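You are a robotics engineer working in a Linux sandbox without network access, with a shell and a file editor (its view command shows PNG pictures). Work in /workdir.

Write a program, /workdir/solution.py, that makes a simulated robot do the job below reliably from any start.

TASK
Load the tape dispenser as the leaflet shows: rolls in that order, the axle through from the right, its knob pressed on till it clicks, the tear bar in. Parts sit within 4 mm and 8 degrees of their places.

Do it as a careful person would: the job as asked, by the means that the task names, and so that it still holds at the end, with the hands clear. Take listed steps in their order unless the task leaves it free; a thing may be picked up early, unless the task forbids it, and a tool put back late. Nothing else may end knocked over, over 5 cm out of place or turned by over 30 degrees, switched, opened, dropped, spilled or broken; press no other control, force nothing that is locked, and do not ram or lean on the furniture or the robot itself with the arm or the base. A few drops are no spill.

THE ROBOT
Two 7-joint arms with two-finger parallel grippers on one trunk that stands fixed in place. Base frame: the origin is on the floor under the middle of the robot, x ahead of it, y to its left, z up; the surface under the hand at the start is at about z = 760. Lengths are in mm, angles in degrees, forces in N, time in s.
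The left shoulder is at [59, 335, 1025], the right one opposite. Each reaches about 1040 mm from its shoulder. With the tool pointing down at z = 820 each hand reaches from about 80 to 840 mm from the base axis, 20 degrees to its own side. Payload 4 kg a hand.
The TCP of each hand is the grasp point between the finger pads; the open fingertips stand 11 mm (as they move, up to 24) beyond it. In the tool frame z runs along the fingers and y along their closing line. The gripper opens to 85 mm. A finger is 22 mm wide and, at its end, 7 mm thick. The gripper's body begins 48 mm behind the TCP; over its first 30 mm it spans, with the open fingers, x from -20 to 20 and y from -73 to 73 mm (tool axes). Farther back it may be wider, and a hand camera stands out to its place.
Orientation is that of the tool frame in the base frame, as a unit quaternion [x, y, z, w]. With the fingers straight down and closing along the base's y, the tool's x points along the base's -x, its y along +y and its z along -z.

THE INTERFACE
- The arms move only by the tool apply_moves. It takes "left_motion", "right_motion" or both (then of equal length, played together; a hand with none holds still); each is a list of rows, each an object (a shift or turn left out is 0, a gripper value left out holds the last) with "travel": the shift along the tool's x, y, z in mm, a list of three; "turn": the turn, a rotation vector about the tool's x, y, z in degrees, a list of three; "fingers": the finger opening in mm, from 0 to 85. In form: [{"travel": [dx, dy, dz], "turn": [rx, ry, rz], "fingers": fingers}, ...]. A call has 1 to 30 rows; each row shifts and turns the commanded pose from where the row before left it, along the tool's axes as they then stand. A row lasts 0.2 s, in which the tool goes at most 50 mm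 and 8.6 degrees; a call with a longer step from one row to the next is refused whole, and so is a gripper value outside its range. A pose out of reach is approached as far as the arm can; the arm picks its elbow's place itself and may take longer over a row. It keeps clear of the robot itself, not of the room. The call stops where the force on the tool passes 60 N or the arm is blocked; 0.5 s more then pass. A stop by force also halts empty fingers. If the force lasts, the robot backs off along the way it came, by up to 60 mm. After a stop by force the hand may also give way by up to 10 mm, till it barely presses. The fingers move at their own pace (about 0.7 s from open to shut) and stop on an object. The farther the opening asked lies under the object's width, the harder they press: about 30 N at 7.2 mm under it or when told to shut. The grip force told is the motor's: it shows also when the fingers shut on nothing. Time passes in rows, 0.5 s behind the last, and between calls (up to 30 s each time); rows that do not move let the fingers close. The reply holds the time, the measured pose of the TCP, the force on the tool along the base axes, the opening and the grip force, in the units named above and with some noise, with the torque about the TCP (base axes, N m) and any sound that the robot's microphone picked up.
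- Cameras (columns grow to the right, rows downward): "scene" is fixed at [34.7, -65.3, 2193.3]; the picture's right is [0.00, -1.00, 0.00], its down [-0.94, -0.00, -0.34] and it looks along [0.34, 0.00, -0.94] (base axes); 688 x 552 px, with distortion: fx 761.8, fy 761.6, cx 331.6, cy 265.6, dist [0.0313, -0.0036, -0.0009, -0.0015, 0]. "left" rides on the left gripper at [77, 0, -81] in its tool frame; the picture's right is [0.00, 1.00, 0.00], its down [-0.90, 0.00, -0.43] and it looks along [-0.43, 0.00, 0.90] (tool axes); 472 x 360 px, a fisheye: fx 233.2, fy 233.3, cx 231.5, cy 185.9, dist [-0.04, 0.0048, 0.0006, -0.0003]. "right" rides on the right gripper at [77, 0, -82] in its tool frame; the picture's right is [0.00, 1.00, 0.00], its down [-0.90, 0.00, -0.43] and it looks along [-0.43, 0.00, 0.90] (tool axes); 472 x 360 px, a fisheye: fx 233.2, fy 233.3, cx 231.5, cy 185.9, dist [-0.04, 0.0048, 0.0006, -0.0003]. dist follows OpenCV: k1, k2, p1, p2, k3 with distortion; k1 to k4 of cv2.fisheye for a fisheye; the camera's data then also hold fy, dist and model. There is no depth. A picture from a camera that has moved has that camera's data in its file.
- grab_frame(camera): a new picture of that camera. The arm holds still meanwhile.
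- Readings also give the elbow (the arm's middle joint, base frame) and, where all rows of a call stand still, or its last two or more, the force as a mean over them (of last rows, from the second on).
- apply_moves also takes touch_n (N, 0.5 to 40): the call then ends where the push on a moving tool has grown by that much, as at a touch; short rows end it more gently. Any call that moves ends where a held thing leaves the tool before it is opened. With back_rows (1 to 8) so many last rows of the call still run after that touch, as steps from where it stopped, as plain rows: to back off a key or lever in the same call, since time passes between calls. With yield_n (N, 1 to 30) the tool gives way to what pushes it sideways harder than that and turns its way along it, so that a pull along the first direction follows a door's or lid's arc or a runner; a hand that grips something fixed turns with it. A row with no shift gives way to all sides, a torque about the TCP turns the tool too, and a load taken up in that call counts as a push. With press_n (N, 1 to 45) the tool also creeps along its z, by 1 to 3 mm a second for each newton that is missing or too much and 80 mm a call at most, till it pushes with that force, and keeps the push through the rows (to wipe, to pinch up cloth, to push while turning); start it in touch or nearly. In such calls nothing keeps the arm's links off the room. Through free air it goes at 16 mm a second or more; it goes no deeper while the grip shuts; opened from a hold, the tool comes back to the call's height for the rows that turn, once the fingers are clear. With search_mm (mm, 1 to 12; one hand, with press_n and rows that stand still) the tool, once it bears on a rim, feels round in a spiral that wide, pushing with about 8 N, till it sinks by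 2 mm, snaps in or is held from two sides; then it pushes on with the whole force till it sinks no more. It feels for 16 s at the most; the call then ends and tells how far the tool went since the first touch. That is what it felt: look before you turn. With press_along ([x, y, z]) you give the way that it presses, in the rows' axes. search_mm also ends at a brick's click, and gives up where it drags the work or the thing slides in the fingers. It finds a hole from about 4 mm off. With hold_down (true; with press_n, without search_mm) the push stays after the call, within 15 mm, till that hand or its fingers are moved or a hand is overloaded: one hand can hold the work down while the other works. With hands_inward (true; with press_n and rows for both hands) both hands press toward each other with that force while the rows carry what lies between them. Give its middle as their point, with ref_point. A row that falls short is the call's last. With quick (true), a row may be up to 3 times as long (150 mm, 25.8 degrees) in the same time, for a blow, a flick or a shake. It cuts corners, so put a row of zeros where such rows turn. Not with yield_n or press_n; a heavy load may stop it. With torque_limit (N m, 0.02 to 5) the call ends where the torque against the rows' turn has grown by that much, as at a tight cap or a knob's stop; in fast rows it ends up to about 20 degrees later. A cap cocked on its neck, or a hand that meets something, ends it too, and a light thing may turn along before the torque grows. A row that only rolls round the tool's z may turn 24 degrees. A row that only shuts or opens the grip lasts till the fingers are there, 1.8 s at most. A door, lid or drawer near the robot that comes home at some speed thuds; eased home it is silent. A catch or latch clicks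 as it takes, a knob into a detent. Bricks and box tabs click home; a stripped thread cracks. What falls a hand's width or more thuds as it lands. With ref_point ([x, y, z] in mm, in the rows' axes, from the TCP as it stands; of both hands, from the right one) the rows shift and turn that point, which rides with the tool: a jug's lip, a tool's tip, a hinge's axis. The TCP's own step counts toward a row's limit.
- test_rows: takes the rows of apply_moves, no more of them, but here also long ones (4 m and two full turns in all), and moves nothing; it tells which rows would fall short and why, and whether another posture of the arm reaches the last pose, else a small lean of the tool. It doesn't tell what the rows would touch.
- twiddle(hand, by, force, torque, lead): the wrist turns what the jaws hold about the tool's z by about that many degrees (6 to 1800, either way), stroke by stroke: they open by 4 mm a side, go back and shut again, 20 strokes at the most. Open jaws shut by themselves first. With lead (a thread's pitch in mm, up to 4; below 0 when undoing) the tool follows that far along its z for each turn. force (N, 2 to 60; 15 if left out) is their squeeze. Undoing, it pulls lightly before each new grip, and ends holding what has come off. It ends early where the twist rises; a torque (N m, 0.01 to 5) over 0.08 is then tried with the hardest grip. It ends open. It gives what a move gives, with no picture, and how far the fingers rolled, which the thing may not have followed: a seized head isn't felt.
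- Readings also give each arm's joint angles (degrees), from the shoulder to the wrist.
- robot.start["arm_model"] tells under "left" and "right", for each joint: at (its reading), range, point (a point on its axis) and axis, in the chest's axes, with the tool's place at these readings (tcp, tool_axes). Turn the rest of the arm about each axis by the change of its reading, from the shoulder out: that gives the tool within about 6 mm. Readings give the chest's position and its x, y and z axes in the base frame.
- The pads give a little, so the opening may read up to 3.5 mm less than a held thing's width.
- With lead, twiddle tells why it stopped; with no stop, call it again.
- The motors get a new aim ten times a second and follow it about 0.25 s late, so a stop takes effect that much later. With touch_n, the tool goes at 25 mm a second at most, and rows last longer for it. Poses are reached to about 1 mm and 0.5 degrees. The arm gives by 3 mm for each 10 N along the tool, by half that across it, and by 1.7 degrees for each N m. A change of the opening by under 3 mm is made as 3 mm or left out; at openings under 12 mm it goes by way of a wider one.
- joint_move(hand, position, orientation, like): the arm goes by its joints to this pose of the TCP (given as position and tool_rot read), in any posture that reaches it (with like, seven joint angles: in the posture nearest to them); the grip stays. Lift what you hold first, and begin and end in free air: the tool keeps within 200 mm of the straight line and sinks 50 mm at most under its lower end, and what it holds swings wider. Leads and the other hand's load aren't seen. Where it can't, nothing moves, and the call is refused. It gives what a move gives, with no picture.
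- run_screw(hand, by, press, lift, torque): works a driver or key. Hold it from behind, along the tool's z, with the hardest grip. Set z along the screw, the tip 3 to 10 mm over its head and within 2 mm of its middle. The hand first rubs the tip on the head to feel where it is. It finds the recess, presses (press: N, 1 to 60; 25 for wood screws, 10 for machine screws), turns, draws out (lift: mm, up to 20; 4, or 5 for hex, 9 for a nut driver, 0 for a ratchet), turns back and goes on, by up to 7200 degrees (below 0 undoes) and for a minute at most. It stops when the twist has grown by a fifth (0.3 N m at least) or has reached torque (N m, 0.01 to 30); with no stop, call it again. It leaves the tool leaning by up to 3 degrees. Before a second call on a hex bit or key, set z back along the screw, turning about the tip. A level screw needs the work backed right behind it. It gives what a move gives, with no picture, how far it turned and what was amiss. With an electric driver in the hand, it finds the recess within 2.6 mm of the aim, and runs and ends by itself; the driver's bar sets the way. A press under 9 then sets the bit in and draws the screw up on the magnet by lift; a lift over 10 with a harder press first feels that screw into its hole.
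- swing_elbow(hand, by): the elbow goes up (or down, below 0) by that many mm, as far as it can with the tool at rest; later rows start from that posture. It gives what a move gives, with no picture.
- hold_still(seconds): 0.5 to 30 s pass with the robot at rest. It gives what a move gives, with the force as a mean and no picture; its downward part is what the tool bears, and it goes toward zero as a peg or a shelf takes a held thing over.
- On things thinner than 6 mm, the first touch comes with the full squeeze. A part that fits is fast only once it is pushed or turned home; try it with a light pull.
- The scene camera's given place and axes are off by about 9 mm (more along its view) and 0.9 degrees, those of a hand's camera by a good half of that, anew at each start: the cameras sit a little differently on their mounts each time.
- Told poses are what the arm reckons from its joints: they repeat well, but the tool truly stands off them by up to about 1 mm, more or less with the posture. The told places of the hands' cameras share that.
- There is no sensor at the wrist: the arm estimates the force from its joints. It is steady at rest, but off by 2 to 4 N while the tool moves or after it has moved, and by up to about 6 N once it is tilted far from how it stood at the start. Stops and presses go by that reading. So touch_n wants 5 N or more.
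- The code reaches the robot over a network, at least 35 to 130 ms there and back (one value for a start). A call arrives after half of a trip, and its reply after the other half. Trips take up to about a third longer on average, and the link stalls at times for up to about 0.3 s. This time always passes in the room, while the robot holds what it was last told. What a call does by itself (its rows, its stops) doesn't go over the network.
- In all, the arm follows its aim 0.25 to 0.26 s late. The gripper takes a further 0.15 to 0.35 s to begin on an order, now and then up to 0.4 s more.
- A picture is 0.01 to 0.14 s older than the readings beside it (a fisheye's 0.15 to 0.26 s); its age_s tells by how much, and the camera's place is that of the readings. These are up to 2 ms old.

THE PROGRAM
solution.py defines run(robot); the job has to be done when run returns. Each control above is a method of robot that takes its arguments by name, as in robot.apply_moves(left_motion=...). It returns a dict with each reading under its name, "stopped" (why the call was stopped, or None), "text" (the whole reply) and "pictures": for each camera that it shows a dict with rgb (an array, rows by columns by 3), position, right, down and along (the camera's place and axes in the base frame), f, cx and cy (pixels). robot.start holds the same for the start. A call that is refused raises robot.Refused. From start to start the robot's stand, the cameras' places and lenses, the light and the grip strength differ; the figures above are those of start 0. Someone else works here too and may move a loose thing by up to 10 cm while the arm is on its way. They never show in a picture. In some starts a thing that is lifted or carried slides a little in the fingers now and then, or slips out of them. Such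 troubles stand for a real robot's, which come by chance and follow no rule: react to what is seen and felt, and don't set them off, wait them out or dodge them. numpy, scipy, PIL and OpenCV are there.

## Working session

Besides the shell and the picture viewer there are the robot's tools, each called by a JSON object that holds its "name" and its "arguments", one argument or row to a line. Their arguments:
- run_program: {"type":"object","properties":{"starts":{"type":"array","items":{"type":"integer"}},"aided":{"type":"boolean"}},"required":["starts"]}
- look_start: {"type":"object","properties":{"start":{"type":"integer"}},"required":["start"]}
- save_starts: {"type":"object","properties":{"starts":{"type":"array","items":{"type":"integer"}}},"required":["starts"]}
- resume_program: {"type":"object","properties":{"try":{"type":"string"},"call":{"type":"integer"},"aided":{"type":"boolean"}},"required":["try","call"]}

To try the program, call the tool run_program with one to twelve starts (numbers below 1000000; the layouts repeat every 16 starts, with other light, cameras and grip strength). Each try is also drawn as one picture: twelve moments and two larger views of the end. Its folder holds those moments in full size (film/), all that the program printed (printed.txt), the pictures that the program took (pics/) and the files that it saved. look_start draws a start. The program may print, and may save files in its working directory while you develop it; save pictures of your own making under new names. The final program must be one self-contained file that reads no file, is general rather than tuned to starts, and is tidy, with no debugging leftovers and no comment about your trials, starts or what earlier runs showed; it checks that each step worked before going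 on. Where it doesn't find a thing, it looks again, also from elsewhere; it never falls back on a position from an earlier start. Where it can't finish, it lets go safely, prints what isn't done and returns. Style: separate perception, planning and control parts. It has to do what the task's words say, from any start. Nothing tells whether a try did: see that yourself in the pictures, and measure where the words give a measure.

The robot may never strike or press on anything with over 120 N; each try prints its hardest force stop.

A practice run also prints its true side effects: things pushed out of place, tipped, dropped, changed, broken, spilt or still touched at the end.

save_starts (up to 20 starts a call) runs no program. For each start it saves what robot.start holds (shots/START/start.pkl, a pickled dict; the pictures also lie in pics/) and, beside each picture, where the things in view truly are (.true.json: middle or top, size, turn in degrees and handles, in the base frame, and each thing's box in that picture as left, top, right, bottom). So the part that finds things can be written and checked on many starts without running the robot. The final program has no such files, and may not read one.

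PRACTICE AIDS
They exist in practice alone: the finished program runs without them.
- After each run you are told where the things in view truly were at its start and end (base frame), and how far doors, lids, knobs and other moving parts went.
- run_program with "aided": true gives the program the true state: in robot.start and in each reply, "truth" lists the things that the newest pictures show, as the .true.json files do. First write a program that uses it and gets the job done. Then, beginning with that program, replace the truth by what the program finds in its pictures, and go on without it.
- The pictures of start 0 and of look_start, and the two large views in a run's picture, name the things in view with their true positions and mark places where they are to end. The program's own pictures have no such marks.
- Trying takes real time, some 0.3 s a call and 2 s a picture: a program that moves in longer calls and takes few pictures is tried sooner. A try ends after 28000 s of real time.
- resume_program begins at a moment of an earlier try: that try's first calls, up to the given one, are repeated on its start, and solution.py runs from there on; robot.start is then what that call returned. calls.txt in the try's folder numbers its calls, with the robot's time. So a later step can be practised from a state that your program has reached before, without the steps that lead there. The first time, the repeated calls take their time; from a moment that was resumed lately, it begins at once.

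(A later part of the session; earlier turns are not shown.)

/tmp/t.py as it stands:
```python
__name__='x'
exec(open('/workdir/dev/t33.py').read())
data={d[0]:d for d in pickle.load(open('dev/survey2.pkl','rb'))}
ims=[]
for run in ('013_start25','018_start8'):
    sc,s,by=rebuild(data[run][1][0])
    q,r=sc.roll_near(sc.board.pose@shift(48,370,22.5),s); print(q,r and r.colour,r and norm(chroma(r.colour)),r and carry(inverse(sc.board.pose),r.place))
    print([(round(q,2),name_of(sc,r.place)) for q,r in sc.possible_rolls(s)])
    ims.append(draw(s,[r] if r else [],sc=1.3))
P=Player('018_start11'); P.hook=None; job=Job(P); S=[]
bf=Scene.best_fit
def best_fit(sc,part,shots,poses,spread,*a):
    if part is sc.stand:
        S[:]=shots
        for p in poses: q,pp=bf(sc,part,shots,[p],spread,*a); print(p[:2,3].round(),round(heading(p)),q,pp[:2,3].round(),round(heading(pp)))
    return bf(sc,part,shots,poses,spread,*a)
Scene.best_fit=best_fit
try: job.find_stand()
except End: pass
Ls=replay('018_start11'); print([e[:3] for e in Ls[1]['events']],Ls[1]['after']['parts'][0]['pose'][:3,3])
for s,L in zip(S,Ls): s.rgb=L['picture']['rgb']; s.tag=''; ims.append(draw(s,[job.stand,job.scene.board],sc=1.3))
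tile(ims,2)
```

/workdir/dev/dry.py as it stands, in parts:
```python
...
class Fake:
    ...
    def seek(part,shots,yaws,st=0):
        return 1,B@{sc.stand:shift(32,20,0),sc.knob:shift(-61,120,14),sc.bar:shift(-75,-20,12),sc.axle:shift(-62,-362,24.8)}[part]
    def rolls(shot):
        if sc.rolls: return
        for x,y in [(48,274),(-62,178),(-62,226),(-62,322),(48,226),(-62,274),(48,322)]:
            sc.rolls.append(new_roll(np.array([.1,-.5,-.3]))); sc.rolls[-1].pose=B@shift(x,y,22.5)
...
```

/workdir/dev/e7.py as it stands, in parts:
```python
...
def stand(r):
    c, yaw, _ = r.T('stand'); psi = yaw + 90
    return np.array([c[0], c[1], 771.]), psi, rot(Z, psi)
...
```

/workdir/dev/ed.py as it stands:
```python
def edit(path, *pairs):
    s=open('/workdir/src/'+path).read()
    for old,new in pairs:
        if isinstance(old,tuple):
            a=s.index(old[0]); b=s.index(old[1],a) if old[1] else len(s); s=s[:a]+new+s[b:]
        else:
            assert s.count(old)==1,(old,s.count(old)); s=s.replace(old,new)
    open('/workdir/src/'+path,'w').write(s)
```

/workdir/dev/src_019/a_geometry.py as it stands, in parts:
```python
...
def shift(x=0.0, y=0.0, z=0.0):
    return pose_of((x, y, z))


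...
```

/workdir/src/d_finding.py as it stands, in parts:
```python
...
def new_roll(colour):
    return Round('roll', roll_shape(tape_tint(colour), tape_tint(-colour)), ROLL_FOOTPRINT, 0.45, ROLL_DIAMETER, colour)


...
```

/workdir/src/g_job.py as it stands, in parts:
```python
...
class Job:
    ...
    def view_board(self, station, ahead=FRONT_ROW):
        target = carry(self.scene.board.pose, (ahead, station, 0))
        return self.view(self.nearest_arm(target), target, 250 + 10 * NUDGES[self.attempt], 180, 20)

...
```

```bash
cd /workdir && head -c 29000 src/g_job.py
```

```text
# ----------------------------------------------------------------------------------------------
# The job
# ----------------------------------------------------------------------------------------------

STANDOFF = 55.0
STATIONS = (330, 200, 70, -60, -190, -320)
FRONT_ROW, BACK_ROW = -25.0, 100.0
NUDGES = (0.0, 0.0, -1.0, 1.0, 0.0, -2.0, 2.0, 0.0, 0.0, 0.0)
ATTEMPTS = len(NUDGES)
PECKS = (0.0, -1.6, 1.6, -3.2, 3.2, 4.8)
STAND_SPREADS = ((5, 5, 0, 0, 0, 2.5), (16, 16, 0, 0, 0, 8))
SEATED_SPREADS = {'roll': (4, 3, 0, 0, 0, 3), 'axle': (0, 10, 0, 0, 0, 0), 'knob': (0, 5, 0, 0, 0, 0),
                  'tear bar': (2, 5, 0, 0, 0, 1)}
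OFFERED_SPREADS = {'roll': ((0, 8, 6, 15, 0, 0), (0, 12, 12, 30, 0, 0)), 'tear bar': ((2, 6, 0, 0, 0, 4),)}


class Job:
    """The steps of the job. Each one checks its result, and can be tried again from where it failed."""

    def __init__(self, robot):
        self.rig, self.scene = Rig(robot), Scene()
        self.left, self.right = self.rig.arms['left'], self.rig.arms['right']
        self.stand = self.scene.stand
        self.order, self.missing, self.failed_grasps, self.dropped = None, {}, [], False
        self.busy, self.attempt = self.left, 0
        self.stand_views = [functools.partial(self.view_stand, tilt) for tilt in (20, 5)]

    def steps(self):
        return [('finding the stand', self.find_stand),
                ('reading the order of the rolls', self.read_order),
                *((f'roll {slot + 1}', functools.partial(self.load_roll, slot)) for slot in range(SLOT_COUNT)),
                ('the check of the rolls', self.check_rolls),
                ('the axle', self.insert_axle),
                ('the knob', self.press_knob),
                ('the tear bar', self.insert_bar),
                ('the final check', self.inspect),
                ('the spare rolls', self.restore_spares)]

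    def persist(self, name, step):
        """Try a step till it has worked. After a few setbacks, what is held is gripped anew."""
        self.failed_grasps.clear()
        for self.attempt in range(ATTEMPTS):
            try:
                if self.stand in self.missing:
                    self.recover(self.stand)
                if self.attempt in (3, 5, 8):
                    self.put_back()
                step()
                return True
            except Setback as setback:
                print(f'{name}: {setback}')
                self.notice_losses()
        return False

    def run(self):
        steps = self.steps()
        while steps and self.persist(*steps[0]):
            steps.pop(0)
        self.missing.clear()
        self.persist('letting go', self.withdraw)
        print('Not done: ' + ', '.join(name for name, _ in steps) if steps else 'The dispenser is loaded.')

    # Looking

    def use(self, arm):
        """Make room for an arm."""
        self.partner(arm).park()
        self.busy = arm
        return arm

    def partner(self, arm):
        return self.left if arm is self.right else self.right

    def nearest_arm(self, target):
        """The nearer one of the arms whose hands are empty."""
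        arms = [arm for arm in self.rig.arms.values() if not self.held_by(arm)]
        return self.use(min(arms, key=lambda arm: norm(target - shoulder(arm.hand))))

    def view(self, arm, target, distance, yaw, tilt=0):
        arm.travel(view_pose(arm.hand, arm.mount, target, distance, yaw, tilt))
        return arm.look()

    def view_board(self, station, ahead=FRONT_ROW):
        target = carry(self.scene.board.pose, (ahead, station, 0))
        return self.view(self.nearest_arm(target), target, 250 + 10 * NUDGES[self.attempt], 180, 20)

    def stations_from(self, place):
        """Places along the board: the one nearest to a place, then others ever farther from it."""
        start = np.clip(carry(inverse(self.scene.board.pose), place)[1], min(STATIONS), max(STATIONS))
        return sorted([start, *(y for y in STATIONS if abs(y - start) > 50)], key=lambda y: abs(y - start))

    def lose(self, part):
        """Note that a part has to be searched for, beginning where it last was."""
        self.missing[part] = carry(part.pose, part.middle)
        self.failed_grasps.clear()
        if part is not self.stand:
            part.put(None)

    def recover(self, part):
        """Look all along the board for a lost part. A doubtful find waits till no clear one has turned up."""
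        doubtful = NOT_FOUND
        stations = self.stations_from(self.missing.get(part, self.stand.place))
        for ahead, station in itertools.product((FRONT_ROW, BACK_ROW), stations):
            shot = self.view_board(station, ahead)
            self.review(shot, part)
            quality, pose = self.scene.seek_lost(part, shot)
            if quality < part.clearly:
                doubtful = max(doubtful, (quality, pose), key=first)
            elif self.examine(part, pose):
                break
        else:
            if doubtful[0] < part.enough or not self.examine(part, doubtful[1]):
                raise Setback(f'the {part.name} is not found')
        self.missing.pop(part, None)

    def review(self, shot, wanted=None):
        """What falls may knock other parts away: note those, and roughly where they now are."""
        for part in self.scene.absent(shot):
            self.lose(part)
        for part in self.missing:
            if part.pose is None and part is not wanted:
                quality, pose = self.scene.seek_lost(part, shot)
                part.put(pose if quality >= part.clearly else None)

    def examine(self, part, pose):
        """Look at a part that may have tumbled from three sides, to tell just how it lies; false if it isn't there."""
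        part.put(pose)
        if part.tumbles:
            middle = carry(pose, part.middle)
            shots = [self.view(self.nearest_arm(middle), middle, 190 + 5 * self.attempt, yaw, tilt)
                     for yaw, tilt in ((110, 0), (180, 30), (250, 0))]
            quality, pose = self.scene.fit_lost(part, shots, [pose], part.attitudes(pose))
            part.put(pose if quality >= part.enough else None)
        return part.pose is not None

    def check_stand(self, shot):
        """Refine the stand's pose; true if it has hardly changed."""
        before = self.stand.pose
        if not self.scene.follow(self.stand, shot, STAND_SPREADS):
            self.lose(self.stand)
            raise Setback('the stand is not where it was')
        return norm(step_between(before, self.stand.pose)) < 3

    def sits(self, part, seat, shot):
        """Whether the shot shows a part at its seat."""
        part.put(seat, self.stand)
        seen = self.scene.track(part, [shot], SEATED_SPREADS[part.name])
        return seen and np.all(np.abs(step_between(seat, part.local)) <= (4, 4, 3, 6, 6, 6))

    def astray(self, seats, *views):
        """Those of the parts that none of the views shows at their seats."""
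        for view in views:
            if seats:
                shot = view()
                self.check_stand(shot)
                seats = {part: seat for part, seat in seats.items() if not self.sits(part, seat, shot)}
        return list(seats)

    def confirm(self, part, seat):
        """See that a part that has been let go sits at its seat; if need be, from another side."""
        if self.astray({part: seat}, self.busy.look, *self.stand_views):
            raise Setback(f'the {part.name} is not seen in its place')

    def view_stand(self, tilt):
        middle = carry(self.stand.pose, (HOLE_X, 0, HOLE_Z))
        return self.view(self.busy, middle, 200, 180, tilt + 3 * self.attempt)

    # Handling

    def held_by(self, arm):
        return next((part for part in self.scene.parts() if part.carrier is arm), None)

    def notice_losses(self):
        """Give up the grip on whatever has left the fingers."""
        for arm in self.rig.arms.values():
            part = self.held_by(arm)
            if part and not arm.holds():
                self.lose(part)
                self.dropped = True

    def aim_at(self, arm, part, grip, approach, spread):
        """Bring the open fingers over a part, and see just where it is; gives the shot, if it is there."""
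        for _ in range(3):
            before = part.pose
            arm.travel(before @ approach @ shift(z=-STANDOFF), grip.opening)
            shot = arm.look()
            if part.carrier is self.stand:
                self.check_stand(shot)
            if not self.scene.track(part, [shot], spread):
                return None
            if norm(step_between(before, part.pose)) < 6:
                break
        return shot

    def grasp(self, arm, part, grip, approach):
        tool = part.pose @ approach
        endwise = abs(approach[1, 2]) > 0.5
        arm.to(tool @ shift(z=15 - STANDOFF)).go()
        if arm.feel(tool, 8) < (7 if endwise else 2.5):
            arm.shut(grip)
            if arm.holds():
                return
        arm.let_go(grip.opening, STANDOFF)
        raise Setback(f'the fingers have missed the {part.name}')

    def pick(self, part, places):
        """Find a part, and lift it with the hand that best gets it to the places."""
        scene = self.scene
        if part.pose is None or part in self.missing:
            self.recover(part)
        if part.home is None:
            part.home = pose_of((*part.place[:2], scene.board.place[2] + part.height), scene.board.pose[:3, :3])
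        choice = choose_grasp(part, places, scene.obstacles(part), self.busy.hand, self.failed_grasps)
        if not choice:
            self.lose(part)
            raise Setback(f'there is no room to grip the {part.name}')
        self.failed_grasps.append(choice)
        hand, grip, hold, approach = choice
        arm = self.use(self.rig.arms[hand])
        level = part.pose[2, 2] > 0.98
        spread = (8, 8, 0, 0, 0, 2 + 200 / part.footprint[1]) if level else 4
        shot = self.aim_at(arm, part, grip, approach, spread)
        if not shot:
            self.lose(part)
            raise Setback(f'the {part.name} is not where it was')
        if part is scene.knob and scene.knob_is_reversed(shot):
            part.pose = part.pose @ turn(180 * Z)
            self.failed_grasps.clear()
            raise Setback('the knob lies the other way round')
        if level and scene.at_home(part):
            part.home = pose_of((*part.place[:2], part.home[2, 3]), part.home[:3, :3])
        self.grasp(arm, part, grip, approach)
        self.failed_grasps.clear()
        part.put(hold, arm)
        arm.rise()

    def fetch(self, part, *seats):
        """Have a part in a hand that can bring it to its seats on the stand; gives that arm."""
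        places = [self.stand.pose @ seat for seat in seats]
        for _ in range(3):
            if part.carrier not in self.rig.arms.values():
                self.pick(part, places)
            arm = self.use(part.carrier)
            way = route(arm.hand, arm.grip, part.local, part.home, places)[1]
            if way == 'carry':
                return arm
            if way == 'hand over':
                self.hand_over(part)
            else:
                self.put_back()
        raise Setback(f'the {part.name} is not held the right way')

    def hand_over(self, part):
        """Pass a part that was lying down to the other hand, which takes it with its usual grip."""
        giver, taker, grip = part.carrier, self.partner(part.carrier), GRIPS[part.name][0]
        meeting, hold = meeting_pose(taker.hand, grip, self.scene.board.pose), hold_pose(grip, 0)
        giver.travel(offering_pose(giver.hand, grip, meeting, part.local))
        self.look_at_held(part, *OFFERED_SPREADS[part.name])
        giver.land(offering_pose(giver.hand, grip, meeting, part.local))
        tool = meeting @ inverse(hold)
        taker.travel(tool @ shift(z=-70), grip.opening)
        taker.to(tool, 15).shut(grip)
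        if taker.reading('width') < grip.squeeze + 2:
            taker.let_go(grip.opening, 70)
            raise Setback(f'the other hand has missed the {part.name}')
        part.put(hold, taker)
        giver.let_go(giver.grip.opening, 70)

    def tool_at(self, part, seat):
        """The tool pose that has a held part at a place on the stand."""
        return tool_for(part.carrier.hand, part.carrier.grip, self.stand.pose @ seat, part.local)

    def look_at_held(self, part, *spreads):
        """See how a part lies in the fingers, if spreads are given; gives the shot."""
        shot = part.carrier.look()
        if not part.carrier.holds():
            raise Setback(f'the {part.name} has slipped out')
        if spreads and not self.scene.follow(part, shot, spreads):
            raise Setback(f'the {part.name} is not seen in the fingers')
        return shot

    def hover(self, part, seat, *spreads):
        """Hold a part at a place by the stand; see how it lies in the fingers, and just where the stand is."""
        for _ in range(3):
            part.carrier.travel(self.tool_at(part, seat))
            if self.check_stand(self.look_at_held(part, *spreads)):
                return

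    def release(self, part, seat):
        """Let a part go at its seat."""
        arm = part.carrier
        part.put(seat, self.stand)
        arm.let_go(arm.grip.release, STANDOFF)

    def put_back(self):
        """Put whatever is held down at its home; if the grip doesn't allow that, where it was picked up."""
        for arm in self.rig.arms.values():
            part = self.held_by(arm)
            if part:
                tool, pose = tool_for(arm.hand, arm.grip, part.home, part.local), part.home
                if tilt_of(tool) > MAX_TILT + 10:
                    tool, pose = arm.gripped_at, arm.gripped_at @ part.local
                self.use(arm).travel(shift(z=35) @ tool)
                arm.feel(tool, 6)
                part.put(pose)
                arm.let_go(arm.grip.release, STANDOFF)

    def withdraw(self):
        self.put_back()
        for arm in self.rig.arms.values():
            arm.park()

    # The steps

    def find_stand(self):
        """Bring the arms into good postures, and find the board and the stand from high up."""
        shots = []
        for arm in self.rig.arms.values():
            earlier = [] if self.attempt else [arm.shot(self.rig.robot.start)]
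            ahead, aside = 470 + 50 * NUDGES[self.attempt], 250 - 15 * self.attempt
            arm.swing_to(shift(ahead, aside * SIDES[arm.hand], SURFACE + 270) @ turn(-25 * Y) @ turn(180 * Z) @ DOWN)
            arm.fingers(85).go()
            shots.append(arm.look())
            calibrate_on_pads(arm.mount, earlier + shots[-1:])
        if not self.scene.find_board(shots):
            raise Setback('the board is not found')
        quality, self.stand.pose = self.scene.seek(self.stand, shots, range(-40, 41, 10), 0.3)
        if quality < self.stand.enough:
            raise Setback('the stand is not found')
        self.calibrate()

    def calibrate(self):
        """Look at the stand from both ends with each hand, to learn just how the cameras sit."""
        heights = []
        for arm in (self.right, self.left):
            self.use(arm)
            middle = carry(self.stand.pose, self.stand.middle)
            shots = [self.view(arm, middle, 190 + 10 * self.attempt, yaw) for yaw in (270, 90)]
            if not self.scene.calibrate(arm.mount, shots):
                raise Setback('the stand is not where it seemed to be')
            heights.append(self.stand.place[2])
        self.scene.level(np.mean(heights))

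    def read_order(self):
        scene = self.scene
        scene.find_parts([self.view_board(station) for station in STATIONS])
        if len(scene.rolls) < SLOT_COUNT:
            raise Setback('too few rolls are found')
        for station in self.stations_from(np.mean([roll.place for roll in scene.rolls], axis=0)):
            target = carry(scene.board.pose, (BOARD_SIZE[0] / 2 + 45, station, 45))
            self.order = scene.read_leaflet(self.view(self.nearest_arm(target), target, 200, 180, 45))
            if self.order:
                return
        raise Setback("the leaflet's rolls are not all found")

    def load_roll(self, slot):
        roll, seat = self.order[slot], ROLL_SEATS[slot]
        arm = self.fetch(roll, seat)
        self.hover(roll, shift(z=STANDOFF) @ seat, (0, 6, 6, 10, 0, 0), (0, 12, 12, 25, 0, 12))
        tool = self.tool_at(roll, shift(y=0.5 * NUDGES[self.attempt]) @ seat)
        arm.to(shift(z=18) @ tool, 20).go()
        if arm.feel(tool, 8) > 2.5:
            raise Setback('the roll does not go into its slot')
        self.release(roll, seat)
        self.confirm(roll, seat)

    def check_rolls(self):
        """Before the axle shuts them in, see that each roll still is in its slot."""
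        for slot, roll in enumerate(self.order):
            if roll.carrier is not self.stand:
                self.load_roll(slot)
        for roll in self.astray(dict(zip(self.order, ROLL_SEATS)), *self.stand_views):
            self.load_roll(self.order.index(roll))

    def insert_axle(self):
        axle = self.scene.axle
        if axle.carrier is self.stand:
            self.use(self.right)
            self.hold_head()
            self.right.let_go(HEAD_GRIP.release, STANDOFF)
        else:
            self.thread_axle()
        self.confirm(axle, AXLE_SEAT)

    def thread_axle(self):
        """Push the axle through, while the left fingers keep the stand from sliding away."""
        axle, left = self.scene.axle, self.left
        start = shift(y=-SHAFT_LENGTH - PEG_LENGTH - 8) @ AXLE_SEAT
        right = self.fetch(axle, start, AXLE_SEAT)
        self.hover(axle, shift(0, -45, 50) @ AXLE_SEAT, (0, 6, 0, 6, 0, 1.5), (0, 10, 6, 15, 0, 1.5))
        right.travel(self.tool_at(axle, start))
        self.sight_axle()

        stop = tool_for('left', STOP_GRIP, self.stand.pose @ KNOB_SEAT, hold_pose(STOP_GRIP, 0))
        left.travel(shift(y=8) @ stop, STOP_GRIP.opening)
        left.to(stop, 4).go()
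        spin = spin_for('right', AXLE_GRIP, self.stand.pose @ AXLE_SEAT, axle.local)[0]
        way = [self.stand.pose @ shift(z=1.5 * NUDGES[self.attempt]) @ seat @ spin @ inverse(axle.local)
               for seat in (start, AXLE_SEAT @ shift(y=3))]
        right.land(way[0])
        short = right.feel(way[1], 10)
        if short > 6:
            right.to(way[0], 15).go()
        left.to(shift(y=10) @ left.aim, 5).rise().go()
        if short > 6:
            raise Setback('the axle does not go through')
        self.release(axle, AXLE_SEAT)

    def sight_axle(self):
        """The right camera can't see the axle's tip: the left one tells its height, against the stand."""
        axle = self.scene.axle
        shot = self.view(self.left, carry(self.stand.pose, (HOLE_X, -STAND_END, HOLE_Z)), 170, 180, 55)
        shot.mount = Thing('camera', [], shot.mount.pose)
        fit({shot.mount: (1.5, 1.5, 1.5, 0, 0, 0)}, [(self.stand, shot)], self.scene.parts(), search=False)
        poses = [axle.pose @ turn(pitch * X) for pitch in (0, -4, 4, -8, 8)]
        quality, pose = self.scene.best_fit(axle, [shot], poses, (0, 0, 0, 3, 0, 0))
        if quality >= 0.3:
            axle.pose = pose

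    def hold_head(self):
        """Grip the axle's head with the right hand and push it home; gives its pose in that hand."""
        axle, hold = self.scene.axle, hold_pose(HEAD_GRIP, 0)
        approach = spin_for('right', HEAD_GRIP, axle.pose, hold)[0] @ inverse(hold)
        if not self.aim_at(self.right, axle, HEAD_GRIP, approach, (0, 12, 0, 0, 0, 0)):
            raise Setback("the axle's head is not seen")
        self.grasp(self.right, axle, HEAD_GRIP, approach)
        lack = AXLE_SEAT[1, 3] - axle.local[1, 3]
        if lack > 1.5:
            self.right.to(shift(*lack * self.stand.pose[:3, 1]) @ self.right.aim, 4).go()
        axle.put(AXLE_SEAT, self.stand)
        return hold

    def press_knob(self):
        knob = self.scene.knob
        if knob.carrier is not self.stand:
            left = self.fetch(knob, KNOB_SEAT)
            self.hover(knob, shift(0, -40, 55) @ KNOB_SEAT)
            left.travel(self.tool_at(knob, shift(0, 40, 45) @ KNOB_SEAT))
            self.look_at_held(knob, (0, 6, 0, 0, 0, 0), (0, 10, 10, 15, 0, 0))
            head = self.hold_head()
            try:
                self.hover(knob, shift(0, -20, 55) @ KNOB_SEAT)
                self.find_peg(head)
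                clicked = any(self.rig.squeeze(force, 5) for force in (20, 26, 32, 38, 44))
                self.rig.squeeze(1, 10)
                if not clicked:
                    left.to(shift(y=PEG_LENGTH + 8) @ left.aim, 5).go()
                    raise Setback('the knob does not click')
                self.release(knob, KNOB_SEAT)
            finally:
                self.right.let_go(HEAD_GRIP.release, STANDOFF)
        self.confirm(knob, KNOB_SEAT)

    def find_peg(self, head):
        """Slip the knob on to the peg. If it bears on the peg's end instead, the hands stay farther apart."""
        knob, left = self.scene.knob, self.left
        for height in PECKS:
            seat = shift(z=height) @ KNOB_SEAT
            before = self.tool_at(knob, shift(y=PEG_LENGTH + 6) @ seat)
            left.travel(before)
            left.to(self.tool_at(knob, seat), 3).rows.append(STILL)
            left.go()
            if norm(knob.place - (self.right.pose @ head)[:3, 3]) < HEAD_TO_KNOB + 6.5:
                return
            left.to(before, 6).go()
        raise Setback('the knob does not go on to the peg')

    def insert_bar(self):
        bar = self.scene.bar
        above = shift(z=GROOVE_TOP - GROOVE_FLOOR + 6) @ BAR_SEAT
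        arm = self.fetch(bar, BAR_SEAT)
        for _ in range(3):
            self.hover(bar, above, (1.5, 6, 0, 0, 0, 1))
            miss = step_between(self.stand.pose @ above, bar.pose)
            if abs(miss[0]) + np.radians(abs(miss[5])) * BAR_LENGTH / 2 < 0.4:
                break
        tool = self.tool_at(bar, shift(z=-1) @ BAR_SEAT)
        if arm.feel(tool, 7) > GROOVE_TOP - GROOVE_FLOOR - 4:
            arm.search_down(8, 4)
        elif not arm.is_at(tool):
            arm.feel(tool, 12)
        if arm.pose[2, 3] > tool[2, 3] + 4:
            raise Setback('the tear bar does not go into its grooves')
        self.release(bar, BAR_SEAT)
        self.confirm(bar, BAR_SEAT)

    def inspect(self):
        scene = self.scene
        seats = {**dict(zip(self.order, ROLL_SEATS)), scene.axle: AXLE_SEAT, scene.knob: KNOB_SEAT, scene.bar: BAR_SEAT}
        astray = self.astray(seats, *self.stand_views)
        if astray:
            raise Setback('not seen in place: ' + ', '.join(part.name for part in astray))

    def restore_spares(self):
        """If something has fallen, see that the spare rolls still stand in their places."""
        for roll in [roll for roll in self.scene.rolls if self.dropped and roll not in self.order]:
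            for _ in range(3):
                if not roll.carrier and roll not in self.missing:
                    self.review(self.view(self.nearest_arm(roll.place), roll.place, 230, 180, 20), roll)
                if roll in self.missing:
                    self.recover(roll)
                if self.scene.at_home(roll):
                    break
                self.fetch(roll, inverse(self.stand.pose) @ roll.home)
                self.put_back()
            else:
                raise Setback('a spare roll does not stay in its place')


def run(robot):
    Job(robot).run()
```

```bash
cd /workdir && tail -c +29001 src/g_job.py
```

```text
(no output)
```

```bash
cd /workdir && python3 - <<'E'
exec(open('/workdir/dev/ed.py').read())
edit('g_job.py',("""        quality, self.stand.pose = self.scene.seek(self.stand, shots, range(-40, 41, 10), 0.3)
        if quality < self.stand.enough:
""","""        yaws = range(-40, 41, 10)
        quality, self.stand.pose = self.scene.seek(self.stand, shots, yaws, 0.3)
        if quality < self.stand.clearly:
            quality, self.stand.pose = self.scene.seek(self.stand, [self.view_board(0)], yaws)
        if quality < 0.8 * self.stand.enough:
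"""))
E
./build.sh dev; cat dev/dry.py; cat dev/drop.py; cat dev/tail.py; cat build.sh
```

```text
1927 solution.py
exec(open('/workdir/dev/t.py').read())
import sys
class Fake:
    class Refused(Exception): pass
    def __init__(s,k):
        s.start=pickle.load(open(f'/workdir/shots/{k}/start.pkl','rb')); s.P={h:tool_of(s.start,h) for h in SIDES}; s.w={h:85 for h in SIDES}; s.t=0; s.worst={h:[0,999,-999] for h in SIDES}; s.n=0; s.near=1e9
    def reply(s,**k):
        d=dict(stopped=None,**k); s.n+=1
        for h in SIDES:
            d[h+'_position']=s.P[h][:3,3].tolist(); d[h+'_tool_rot']=Rotation.from_matrix(s.P[h][:3,:3]).as_quat().tolist(); d[h+'_width']=s.w[h]; d[h+'_wrist_force']=[0,0,0]
        return d
    def apply_moves(s,left_motion=None,right_motion=None,**k):
        for h,rows in (('left',left_motion),('right',right_motion)):
            for r in rows or []:
                tr,tu=np.array(r.get('travel',[0,0,0])),np.array(r.get('turn',[0,0,0]))
                assert norm(tr)<=50 and (norm(tu)<=8.6 or norm(tr)==0 and norm(tu[:2])==0 and norm(tu)<=24),r
                s.P[h]=s.P[h]@twist(np.r_[tr,tu])
                if 'fingers' in r: s.w[h]={38:45,0:(4 if s.job.scene.knob.carrier is s.job.stand else 28)}.get(r['fingers'],r['fingers'])
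                w=s.worst[h]; rel=coordinates(h,s.P[h])[6]-bearing(h,s.P[h]); w[:]=max(w[0],norm(carry(s.P[h],-309.5*Z)-shoulder(h))),min(w[1],rel),max(w[2],rel)
                s.near=min(s.near,min(norm(carry(s.P['left'],-a*Z)-carry(s.P['right'],-a*Z)) for a in (0,100,200,300)))
        s.t+=0.6+0.2*len(left_motion or right_motion)
        return s.reply(heard='snap' if k.get('press_n',0)>22 else None)
    def joint_move(s,hand,position,orientation,like): s.P[hand]=pose_of(position,Rotation.from_quat(orientation).as_matrix()); s.t+=3; return s.reply()
    def grab_frame(s,camera): s.t+=0.5; return dict(pictures=s.start['pictures'])
def fit(*a,**k): pass
def support(*a,**k): return 1
Bar.fit=lambda *a:None; Bar.support=lambda *a:1; Scene.has_room=lambda *a:True
for k,b in ((0,(575,-130)),(1,(525,-80)),(2,(675,-230)),(4,(675,-80))):
    f=Fake(k); j=f.job=Job(f); sc=j.scene; B=upright((*b,771.5))
    def seek(part,shots,yaws,st=0):
        return 1,B@{sc.stand:shift(32,20,0),sc.knob:shift(-61,120,14),sc.bar:shift(-75,-20,12),sc.axle:shift(-62,-362,24.8)}[part]
    def rolls(shot):
        if sc.rolls: return
        for x,y in [(48,274),(-62,178),(-62,226),(-62,322),(48,226),(-62,274),(48,322)]:
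            sc.rolls.append(new_roll(np.array([.1,-.5,-.3]))); sc.rolls[-1].pose=B@shift(x,y,22.5)
    sc.seek=seek; sc.find_rolls=rolls; sc.find_board=lambda s:(sc.board.put(B),True)[1]; sc.read_leaflet=lambda s:sc.rolls; sc.leaflet.pose=B@shift(113,253,-11.5)@turn(-60*Y); sc.looks_like=lambda *a:True
    sc.knob_is_reversed=lambda s:False
    cg=globals().setdefault('cg0',choose_grasp)
    def choose_grasp(part,*a):
        t=time.time(); r=cg(part,*a); tool=part.pose@r.approach; ro=route(r.hand,r.grip,r.hold,part.home,a[0])
        print('  ',part.name[:4],r[0][0],'lean %.0f'%np.degrees(np.arcsin(r.hold[2,1])),'tilt %.0f yaw %.0f'%(tilt_of(tool),coordinates(r[0],tool)[6]),ro[1],'%.0f %.1fs'%(ro[0],time.time()-t),end=';'); return r
    j.run(); print(k,round(f.t),f.n,{h:np.round(w).tolist() for h,w in f.worst.items()},round(f.near))


# ---- development: forced drops ----
CHANCES = {'roll': 0.4, 'axle': 0.5, 'knob': 0.6, 'tear bar': 0.0}
_Job, _move = Job, Rig.move


class Job(_Job):
    def __init__(self, robot):
        super().__init__(robot)
        self.rng = np.random.default_rng(int(abs(self.left.mount.place.sum() * 1e4)) % 100000)
        self.tested, self.rig.drop = set(), None

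    def pick(self, part, places):
        super().pick(part, places)
        if part not in self.tested and self.rng.random() < CHANCES[part.name]:
            self.rig.drop = part, self.rng.random()
        self.tested.add(part)


def move(rig, **options):
    if not getattr(rig, 'drop', None) or not rig.drop[0].carrier.rows:
        return _move(rig, **options)
    (part, share), rig.drop = rig.drop, None
    arm = part.carrier
    k = int(share * max(len(arm.rows) - 2, 1))
    arm.rows = [dict(row) for row in arm.rows[:k + 3]] + [STILL] * 4 + [{'fingers': arm.grip.squeeze}]
    arm.rows[k]['fingers'] = 70
    _move(rig)
    rig.resume()
    return f'DROPPED at row {k}'


Rig.move = move


# ---- development recorder (not part of the final program) ----
class _Recorder:
    def __init__(self, robot):
        self._robot, self.start, self.Refused, self.calls = robot, robot.start, robot.Refused, []

    def __getattr__(self, name):
        def call(**arguments):
            try:
                reply = getattr(self._robot, name)(**arguments)
            except self.Refused as refusal:
                self.calls.append((name, arguments, str(refusal)))
                raise
            self.calls.append((name, arguments, dict(reply)))
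            return reply
        return call


_run = run


def run(robot):
    import pickle, traceback
    recorder = _Recorder(robot)
    try:
        _run(recorder)
    except Exception:
        print(traceback.format_exc()[-700:])
    finally:
        pickle.dump((dict(robot.start), recorder.calls), open('rec.pkl', 'wb'))
#!/bin/sh
# ./build.sh [dev]
cd /workdir && cat src/[a-z]_*.py > solution.py
[ "$1" = dev ] && cat dev/tail.py >> solution.py
python3 -c "import ast;ast.parse(open('/workdir/solution.py').read())" && wc -l solution.py
```

```bash
cd /workdir && python3 - <<'E'
s=open('dev/dry.py').read()
a=s.index("    def rolls(shot):"); b=s.index("    sc.seek=seek;")
s=s[:a]+"""    def rolls(shot):
        for x,y in [(48,274),(-62,178),(-62,226),(-62,322),(48,226),(-62,274),(48,322)]:
            r=new_roll(np.array([.1,-.5,-.3])); r.pose=B@shift(x,y,22.5); yield 1,r
"""+s[b:]
s=s.replace("sc.find_rolls=rolls","sc.possible_rolls=rolls")
open('dev/dry.py','w').write(s)
E
timeout 500 python3 dev/dry.py 2>&1 | tail -20
```

```text
   roll l lean 0 tilt 0 yaw 90 carry 2 0.3s;   roll l lean 0 tilt 0 yaw 90 carry 4 0.2s;   roll l lean 0 tilt 0 yaw 90 carry 6 0.3s;   roll l lean 0 tilt 0 yaw 90 carry 10 0.3s;   roll l lean 0 tilt 0 yaw 90 carry 12 0.2s;   roll r lean 0 tilt 0 yaw 90 carry 0 0.2s;   roll r lean 5 tilt 21 yaw 91 carry 3 0.2s;   axle r lean -0 tilt 0 yaw 270 carry 0 0.0s;   knob l lean -0 tilt 0 yaw 270 carry 0 0.1s;   tear l lean -5 tilt 5 yaw 270 carry 3 0.1s;The dispenser is loaded.
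0 263 120 {'left': [694.0, 63.0, 318.0], 'right': [691.0, 42.0, 297.0]} 209
   roll l lean 0 tilt 0 yaw 90 carry 0 0.2s;   roll l lean 0 tilt 0 yaw 90 carry 0 0.3s;   roll l lean 0 tilt 0 yaw 90 carry 0 0.2s;   roll l lean 0 tilt 0 yaw 90 carry 0 0.1s;   roll l lean 0 tilt 0 yaw 90 carry 0 0.1s;   roll l lean 0 tilt 0 yaw 90 carry 0 0.2s;   roll l lean 0 tilt 0 yaw 90 carry 3 0.1s;   axle r lean -0 tilt 0 yaw 270 carry 0 0.0s;   knob l lean -0 tilt 0 yaw 270 carry 0 0.1s;   tear l lean -0 tilt 0 yaw 270 carry 0 0.0s;The dispenser is loaded.
1 258 120 {'left': [698.0, 99.0, 318.0], 'right': [611.0, 57.0, 297.0]} 209
   roll r lean 10 tilt 16 yaw 91 carry 5 0.1s;   roll r lean 0 tilt 0 yaw 90 carry 2 0.1s;   roll r lean 0 tilt 0 yaw 90 carry 0 0.1s;   roll r lean 0 tilt 4 yaw 90 carry 0 0.1s;   roll r lean 0 tilt 12 yaw 90 carry 0 0.1s;   roll r lean 0 tilt 0 yaw 90 carry 0 0.1s;   roll r lean 5 tilt 21 yaw 91 carry 3 0.1s;   axle r lean -0 tilt 0 yaw 270 carry 4 0.0s;   knob l lean -0 tilt 8 yaw 270 carry 26 0.1s;   tear r lean -0 tilt 0 yaw 270 carry 0 0.0s;The dispenser is loaded.
2 264 120 {'left': [699.0, 127.0, 312.0], 'right': [703.0, 51.0, 297.0]} 209
   roll l lean 0 tilt 0 yaw 90 carry 14 0.1s;   roll l lean 0 tilt 0 yaw 90 carry 16 0.1s;   roll l lean 0 tilt 0 yaw 90 carry 18 0.1s;   roll l lean 0 tilt 0 yaw 90 carry 20 0.1s;   roll l lean 0 tilt 4 yaw 90 carry 22 0.1s;   roll l lean 0 tilt 0 yaw 90 carry 28 0.1s;   roll l lean -5 tilt 5 yaw 90 carry 26 0.1s;   axle r lean -0 tilt 0 yaw 270 carry 2 0.0s;   knob l lean -0 tilt 0 yaw 270 carry 10 0.1s;   tear r lean -0 tilt 0 yaw 270 carry 1 0.0s;The dispenser is loaded.
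4 262 120 {'left': [701.0, 96.0, 303.0], 'right': [697.0, 63.0, 297.0]} 209
```

{"name": "run_program", "arguments": {
  "starts": [29,30,32,33,36,38,39,11]
}}

```text
start 29: the program ran to its end; ended at 327 s after 183 calls; force stops 0; side effects: none; picture: runs/020_start29/film.png
truly, at the start (base frame, mm): teal tape roll middle [724.0, 194.0, 794.0], turned 0.0 degrees; yellow tape roll middle [613.0, 98.0, 794.0], turned 0.0 degrees; purple tape roll middle [614.0, 146.0, 794.0], turned 0.0 degrees; red tape roll middle [614.0, 242.0, 794.0], turned 0.0 degrees; green tape roll middle [724.0, 146.0, 794.0], turned 0.0 degrees; orange tape roll middle [614.0, 194.0, 794.0], turned 0.0 degrees; blue tape roll middle [724.0, 242.0, 794.0], turned 0.0 degrees; wooden axle middle [613.0, -341.0, 796.0], turned 0.0 degrees; tear bar middle [600.0, -100.0, 783.0], turned -90.0 degrees; red axle knob middle [614.0, 40.0, 785.0], turned 180.0 degrees; black tape roll middle [614.0, 290.0, 794.0], turned 0.0 degrees; pink tape roll middle [724.0, 290.0, 794.0], turned 0.0 degrees; tape project board middle [675.0, -80.0, 776.0], turned -90.0 degrees; tape stand middle [707.0, -60.0, 799.0], turned -90.0 degrees; tape dispenser leaflet middle [882.0, 300.0, 893.0], turned -90.0 degrees
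truly, at the end (base frame, mm): teal tape roll middle [722.0, 3.0, 807.0], turned 1.0 degrees; yellow tape roll middle [721.0, -18.0, 808.0], turned 1.0 degrees; purple tape roll middle [719.0, -39.0, 808.0], turned 0.0 degrees; red tape roll middle [722.0, -60.0, 807.0], turned 0.0 degrees; green tape roll middle [723.0, -80.0, 807.0], turned 0.0 degrees; orange tape roll middle [721.0, -102.0, 808.0], turned 0.0 degrees; blue tape roll middle [721.0, -123.0, 808.0], turned 1.0 degrees; wooden axle middle [721.0, -67.0, 807.0], turned 0.0 degrees; tear bar middle [675.0, -59.0, 811.0], turned -90.0 degrees; red axle knob middle [721.0, 47.0, 807.0], turned -180.0 degrees; black tape roll middle [614.0, 290.0, 794.0], turned 0.0 degrees
The dispenser is loaded.

start 30: the program ran to its end; ended at 304 s after 172 calls; force stops 0; side effects: none; picture: runs/020_start30/film.png
truly, at the start (base frame, mm): teal tape roll middle [723.0, 94.0, 794.0], turned 0.0 degrees; yellow tape roll middle [613.0, -2.0, 794.0], turned 0.0 degrees; purple tape roll middle [613.0, 46.0, 794.0], turned 0.0 degrees; red tape roll middle [614.0, 142.0, 794.0], turned 0.0 degrees; green tape roll middle [723.0, 46.0, 794.0], turned 0.0 degrees; orange tape roll middle [613.0, 94.0, 794.0], turned 0.0 degrees; blue tape roll middle [724.0, 142.0, 794.0], turned 0.0 degrees; wooden axle middle [613.0, -441.0, 796.0], turned 0.0 degrees; tear bar middle [600.0, -200.0, 783.0], turned -90.0 degrees; red axle knob middle [614.0, -60.0, 785.0], turned 180.0 degrees; black tape roll middle [614.0, 190.0, 794.0], turned 0.0 degrees; pink tape roll middle [724.0, 190.0, 794.0], turned 0.0 degrees; tape dispenser leaflet middle [882.0, 200.0, 893.0], turned -90.0 degrees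; tape project board middle [675.0, -180.0, 776.0], turned -90.0 degrees; tape stand middle [707.0, -160.0, 799.0], turned -90.0 degrees
truly, at the end (base frame, mm): teal tape roll middle [722.0, -96.0, 808.0], turned 0.0 degrees; yellow tape roll middle [718.0, -118.0, 807.0], turned 0.0 degrees; purple tape roll middle [718.0, -139.0, 808.0], turned 0.0 degrees; red tape roll middle [721.0, -160.0, 808.0], turned 180.0 degrees; green tape roll middle [720.0, -180.0, 808.0], turned 180.0 degrees; orange tape roll middle [721.0, -201.0, 808.0], turned 180.0 degrees; blue tape roll middle [721.0, -223.0, 808.0], turned 180.0 degrees; wooden axle middle [720.0, -166.0, 807.0], turned 0.0 degrees; tear bar middle [674.0, -158.0, 811.0], turned -90.0 degrees; red axle knob middle [720.0, -52.0, 807.0], turned 180.0 degrees; black tape roll middle [614.0, 190.0, 794.0], turned 0.0 degrees
The dispenser is loaded.

start 32: the program ran to its end; ended at 304 s after 173 calls; force stops 0; side effects: none; picture: runs/020_start32/film.png
truly, at the start (base frame, mm): teal tape roll middle [624.0, 144.0, 794.0], turned 0.0 degrees; yellow tape roll middle [513.0, 48.0, 794.0], turned 0.0 degrees; purple tape roll middle [513.0, 96.0, 794.0], turned 0.0 degrees; red tape roll middle [514.0, 192.0, 794.0], turned 0.0 degrees; green tape roll middle [623.0, 96.0, 794.0], turned 0.0 degrees; orange tape roll middle [514.0, 144.0, 794.0], turned 0.0 degrees; blue tape roll middle [624.0, 192.0, 794.0], turned 0.0 degrees; wooden axle middle [513.0, -391.0, 796.0], turned 0.0 degrees; tear bar middle [500.0, -150.0, 783.0], turned -90.0 degrees; red axle knob middle [514.0, -10.0, 785.0], turned 180.0 degrees; black tape roll middle [514.0, 240.0, 794.0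], turned 0.0 degrees; tape stand middle [607.0, -110.0, 799.0], turned -90.0 degrees; tape project board middle [575.0, -130.0, 776.0], turned -90.0 degrees; pink tape roll middle [624.0, 240.0, 794.0], turned 0.0 degrees; tape dispenser leaflet middle [782.0, 250.0, 893.0], turned -90.0 degrees; green marker middle [775.0, -140.0, 789.0], turned -179.0 degrees
truly, at the end (base frame, mm): teal tape roll middle [619.0, -48.0, 807.0], turned 0.0 degrees; yellow tape roll middle [619.0, -68.0, 808.0], turned 0.0 degrees; purple tape roll middle [621.0, -89.0, 808.0], turned 0.0 degrees; red tape roll middle [620.0, -110.0, 808.0], turned 0.0 degrees; green tape roll middle [621.0, -131.0, 808.0], turned 0.0 degrees; orange tape roll middle [619.0, -151.0, 807.0], turned 0.0 degrees; blue tape roll middle [618.0, -173.0, 808.0], turned 180.0 degrees; wooden axle middle [620.0, -117.0, 807.0], turned 0.0 degrees; tear bar middle [575.0, -109.0, 811.0], turned -90.0 degrees; red axle knob middle [620.0, -3.0, 807.0], turned 180.0 degrees; black tape roll middle [514.0, 240.0, 794.0], turned 0.0 degrees; pink tape roll middle [624.0, 240.0, 794.0], turned 0.0 degrees
The dispenser is loaded.

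start 33: the program ran to its end; ended at 295 s after 175 calls; force stops 0; side effects: none; picture: runs/020_start33/film.png
truly, at the start (base frame, mm): teal tape roll middle [574.0, 194.0, 794.0], turned 0.0 degrees; yellow tape roll middle [463.0, 98.0, 794.0], turned 0.0 degrees; purple tape roll middle [464.0, 146.0, 794.0], turned 0.0 degrees; red tape roll middle [464.0, 242.0, 794.0], turned 0.0 degrees; green tape roll middle [574.0, 146.0, 794.0], turned 0.0 degrees; orange tape roll middle [464.0, 194.0, 794.0], turned 0.0 degrees; blue tape roll middle [574.0, 242.0, 794.0], turned 0.0 degrees; wooden axle middle [463.0, -340.0, 796.0], turned 0.0 degrees; tear bar middle [450.0, -100.0, 783.0], turned -90.0 degrees; red axle knob middle [464.0, 40.0, 785.0], turned 180.0 degrees; black tape roll middle [464.0, 290.0, 794.0], turned 0.0 degrees; tape stand middle [557.0, -60.0, 799.0], turned -90.0 degrees; tape project board middle [525.0, -80.0, 776.0], turned -90.0 degrees; pink tape roll middle [574.0, 290.0, 794.0], turned 0.0 degrees; tape dispenser leaflet middle [732.0, 300.0, 893.0], turned -90.0 degrees
truly, at the end (base frame, mm): teal tape roll middle [568.0, 3.0, 808.0], turned 0.0 degrees; yellow tape roll middle [569.0, -18.0, 808.0], turned 0.0 degrees; purple tape roll middle [569.0, -39.0, 807.0], turned 0.0 degrees; red tape roll middle [568.0, -60.0, 807.0], turned 0.0 degrees; green tape roll middle [572.0, -80.0, 808.0], turned 180.0 degrees; orange tape roll middle [570.0, -102.0, 808.0], turned 180.0 degrees; blue tape roll middle [569.0, -122.0, 807.0], turned 0.0 degrees; wooden axle middle [570.0, -66.0, 807.0], turned 0.0 degrees; tear bar middle [525.0, -59.0, 811.0], turned -90.0 degrees; red axle knob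 middle [570.0, 48.0, 807.0], turned 180.0 degrees; black tape roll middle [464.0, 290.0, 794.0], turned 0.0 degrees; pink tape roll middle [574.0, 290.0, 794.0], turned 0.0 degrees
The dispenser is loaded.

start 36: the program ran to its end; ended at 306 s after 178 calls; force stops 0; side effects: none; picture: runs/020_start36/film.png
truly, at the start (base frame, mm): teal tape roll middle [724.0, 194.0, 794.0], turned 0.0 degrees; yellow tape roll middle [613.0, 98.0, 794.0], turned 0.0 degrees; purple tape roll middle [614.0, 146.0, 794.0], turned 0.0 degrees; red tape roll middle [614.0, 242.0, 794.0], turned 0.0 degrees; green tape roll middle [724.0, 146.0, 794.0], turned 0.0 degrees; orange tape roll middle [614.0, 194.0, 794.0], turned 0.0 degrees; blue tape roll middle [724.0, 242.0, 794.0], turned 0.0 degrees; wooden axle middle [613.0, -341.0, 796.0], turned 0.0 degrees; tear bar middle [600.0, -100.0, 783.0], turned -90.0 degrees; red axle knob middle [614.0, 40.0, 785.0], turned 180.0 degrees; black tape roll middle [614.0, 290.0, 794.0], turned 0.0 degrees; tape project board middle [675.0, -80.0, 776.0], turned -90.0 degrees; tape stand middle [707.0, -60.0, 799.0], turned -90.0 degrees; pink tape roll middle [724.0, 290.0, 794.0], turned 0.0 degrees
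truly, at the end (base frame, mm): teal tape roll middle [720.0, 4.0, 808.0], turned 1.0 degrees; yellow tape roll middle [722.0, -18.0, 807.0], turned 0.0 degrees; purple tape roll middle [721.0, -39.0, 808.0], turned 1.0 degrees; red tape roll middle [719.0, -60.0, 808.0], turned 0.0 degrees; green tape roll middle [721.0, -80.0, 808.0], turned 1.0 degrees; orange tape roll middle [720.0, -101.0, 808.0], turned 1.0 degrees; blue tape roll middle [722.0, -122.0, 808.0], turned 1.0 degrees; wooden axle middle [721.0, -66.0, 807.0], turned -180.0 degrees; tear bar middle [675.0, -59.0, 811.0], turned -90.0 degrees; red axle knob middle [720.0, 48.0, 807.0], turned -180.0 degrees; black tape roll middle [614.0, 290.0, 794.0], turned 0.0 degrees
The dispenser is loaded.

start 38: the program ran to its end; ended at 322 s after 173 calls; force stops 0; side effects: none; picture: runs/020_start38/film.png
truly, at the start (base frame, mm): teal tape roll middle [624.0, 144.0, 794.0], turned 0.0 degrees; yellow tape roll middle [513.0, 48.0, 794.0], turned 0.0 degrees; purple tape roll middle [513.0, 96.0, 794.0], turned 0.0 degrees; red tape roll middle [514.0, 192.0, 794.0], turned 0.0 degrees; green tape roll middle [623.0, 96.0, 794.0], turned 0.0 degrees; orange tape roll middle [514.0, 144.0, 794.0], turned 0.0 degrees; blue tape roll middle [624.0, 192.0, 794.0], turned 0.0 degrees; wooden axle middle [513.0, -391.0, 796.0], turned 0.0 degrees; tear bar middle [500.0, -150.0, 783.0], turned -90.0 degrees; red axle knob middle [514.0, -10.0, 785.0], turned 180.0 degrees; black tape roll middle [514.0, 240.0, 794.0], turned 0.0 degrees; pink tape roll middle [624.0, 240.0, 794.0], turned 0.0 degrees; tape stand middle [607.0, -110.0, 799.0], turned -90.0 degrees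; tape project board middle [575.0, -130.0, 776.0], turned -90.0 degrees; tape dispenser leaflet middle [782.0, 250.0, 893.0], turned -90.0 degrees; green marker middle [775.0, -140.0, 789.0], turned -179.0 degrees
truly, at the end (base frame, mm): teal tape roll middle [618.0, -48.0, 808.0], turned 0.0 degrees; yellow tape roll middle [621.0, -69.0, 807.0], turned -180.0 degrees; purple tape roll middle [620.0, -90.0, 808.0], turned -1.0 degrees; red tape roll middle [620.0, -110.0, 808.0], turned 0.0 degrees; green tape roll middle [621.0, -132.0, 808.0], turned 0.0 degrees; orange tape roll middle [618.0, -153.0, 807.0], turned 0.0 degrees; blue tape roll middle [618.0, -173.0, 808.0], turned -180.0 degrees; wooden axle middle [620.0, -116.0, 807.0], turned 0.0 degrees; tear bar middle [574.0, -110.0, 811.0], turned -90.0 degrees; red axle knob middle [620.0, -2.0, 807.0], turned 180.0 degrees; black tape roll middle [514.0, 240.0, 794.0], turned 0.0 degrees; pink tape roll middle [624.0, 240.0, 794.0], turned 0.0 degrees
The dispenser is loaded.

start 39: the program ran to its end; ended at 322 s after 190 calls; force stops 0; side effects: none; picture: runs/020_start39/film.png
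truly, at the start (base frame, mm): teal tape roll middle [574.0, 194.0, 794.0], turned 0.0 degrees; yellow tape roll middle [463.0, 98.0, 794.0], turned 0.0 degrees; purple tape roll middle [464.0, 146.0, 794.0], turned 0.0 degrees; red tape roll middle [464.0, 242.0, 794.0], turned 0.0 degrees; green tape roll middle [574.0, 146.0, 794.0], turned 0.0 degrees; orange tape roll middle [464.0, 194.0, 794.0], turned 0.0 degrees; blue tape roll middle [574.0, 242.0, 794.0], turned 0.0 degrees; wooden axle middle [463.0, -340.0, 796.0], turned 0.0 degrees; tear bar middle [450.0, -100.0, 783.0], turned -90.0 degrees; red axle knob middle [464.0, 40.0, 785.0], turned 180.0 degrees; black tape roll middle [464.0, 290.0, 794.0], turned 0.0 degrees; tape stand middle [557.0, -60.0, 799.0], turned -90.0 degrees; tape project board middle [525.0, -80.0, 776.0], turned -90.0 degrees; pink tape roll middle [574.0, 290.0, 794.0], turned 0.0 degrees; tape dispenser leaflet middle [732.0, 300.0, 893.0], turned -90.0 degrees; cap of the green marker middle [726.0, -141.0, 790.0], turned -179.0 degrees
truly, at the end (base frame, mm): teal tape roll middle [572.0, 3.0, 808.0], turned -180.0 degrees; yellow tape roll middle [570.0, -19.0, 808.0], turned 0.0 degrees; purple tape roll middle [569.0, -39.0, 808.0], turned 0.0 degrees; red tape roll middle [572.0, -60.0, 808.0], turned 180.0 degrees; green tape roll middle [571.0, -80.0, 808.0], turned -180.0 degrees; orange tape roll middle [569.0, -101.0, 807.0], turned 0.0 degrees; blue tape roll middle [570.0, -123.0, 808.0], turned 0.0 degrees; wooden axle middle [570.0, -66.0, 807.0], turned 0.0 degrees; tear bar middle [524.0, -59.0, 811.0], turned -90.0 degrees; red axle knob middle [570.0, 47.0, 807.0], turned 180.0 degrees; black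 tape roll middle [464.0, 290.0, 794.0], turned 0.0 degrees; pink tape roll middle [574.0, 290.0, 794.0], turned 0.0 degrees
roll 5: stopped in row 6 (left hand): the held thing left the tool; the commanded pose is now the measured one
The dispenser is loaded.

start 11: the program ran to its end; ended at 320 s after 180 calls; force stops 0; side effects: none; picture: runs/020_start11/film.png
truly, at the start (base frame, mm): teal tape roll middle [723.0, 94.0, 794.0], turned 0.0 degrees; yellow tape roll middle [613.0, -2.0, 794.0], turned 0.0 degrees; purple tape roll middle [613.0, 46.0, 794.0], turned 0.0 degrees; red tape roll middle [613.0, 142.0, 794.0], turned 0.0 degrees; green tape roll middle [723.0, 46.0, 794.0], turned 0.0 degrees; orange tape roll middle [613.0, 94.0, 794.0], turned 0.0 degrees; blue tape roll middle [723.0, 142.0, 794.0], turned 0.0 degrees; wooden axle middle [613.0, -440.0, 796.0], turned 0.0 degrees; tear bar middle [600.0, -200.0, 783.0], turned -90.0 degrees; red axle knob middle [614.0, -60.0, 785.0], turned 180.0 degrees; black tape roll middle [613.0, 190.0, 794.0], turned 0.0 degrees; pink tape roll middle [723.0, 190.0, 794.0], turned 0.0 degrees; tape project board middle [675.0, -180.0, 776.0], turned -90.0 degrees; tape stand middle [707.0, -160.0, 799.0], turned -90.0 degrees; tape dispenser leaflet middle [882.0, 200.0, 893.0], turned -90.0 degrees
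truly, at the end (base frame, mm): teal tape roll middle [722.0, -97.0, 808.0], turned 0.0 degrees; yellow tape roll middle [719.0, -117.0, 808.0], turned -2.0 degrees; purple tape roll middle [718.0, -138.0, 807.0], turned -1.0 degrees; red tape roll middle [722.0, -160.0, 807.0], turned 180.0 degrees; green tape roll middle [720.0, -180.0, 808.0], turned 180.0 degrees; orange tape roll middle [720.0, -202.0, 808.0], turned 180.0 degrees; blue tape roll middle [720.0, -222.0, 808.0], turned 179.0 degrees; wooden axle middle [720.0, -165.0, 807.0], turned 0.0 degrees; tear bar middle [674.0, -158.0, 811.0], turned -90.0 degrees; red axle knob middle [721.0, -52.0, 807.0], turned 180.0 degrees; black tape roll middle [613.0, 190.0, 794.0], turned 0.0 degrees
the tear bar: the tear bar does not go into its grooves
The dispenser is loaded.
```

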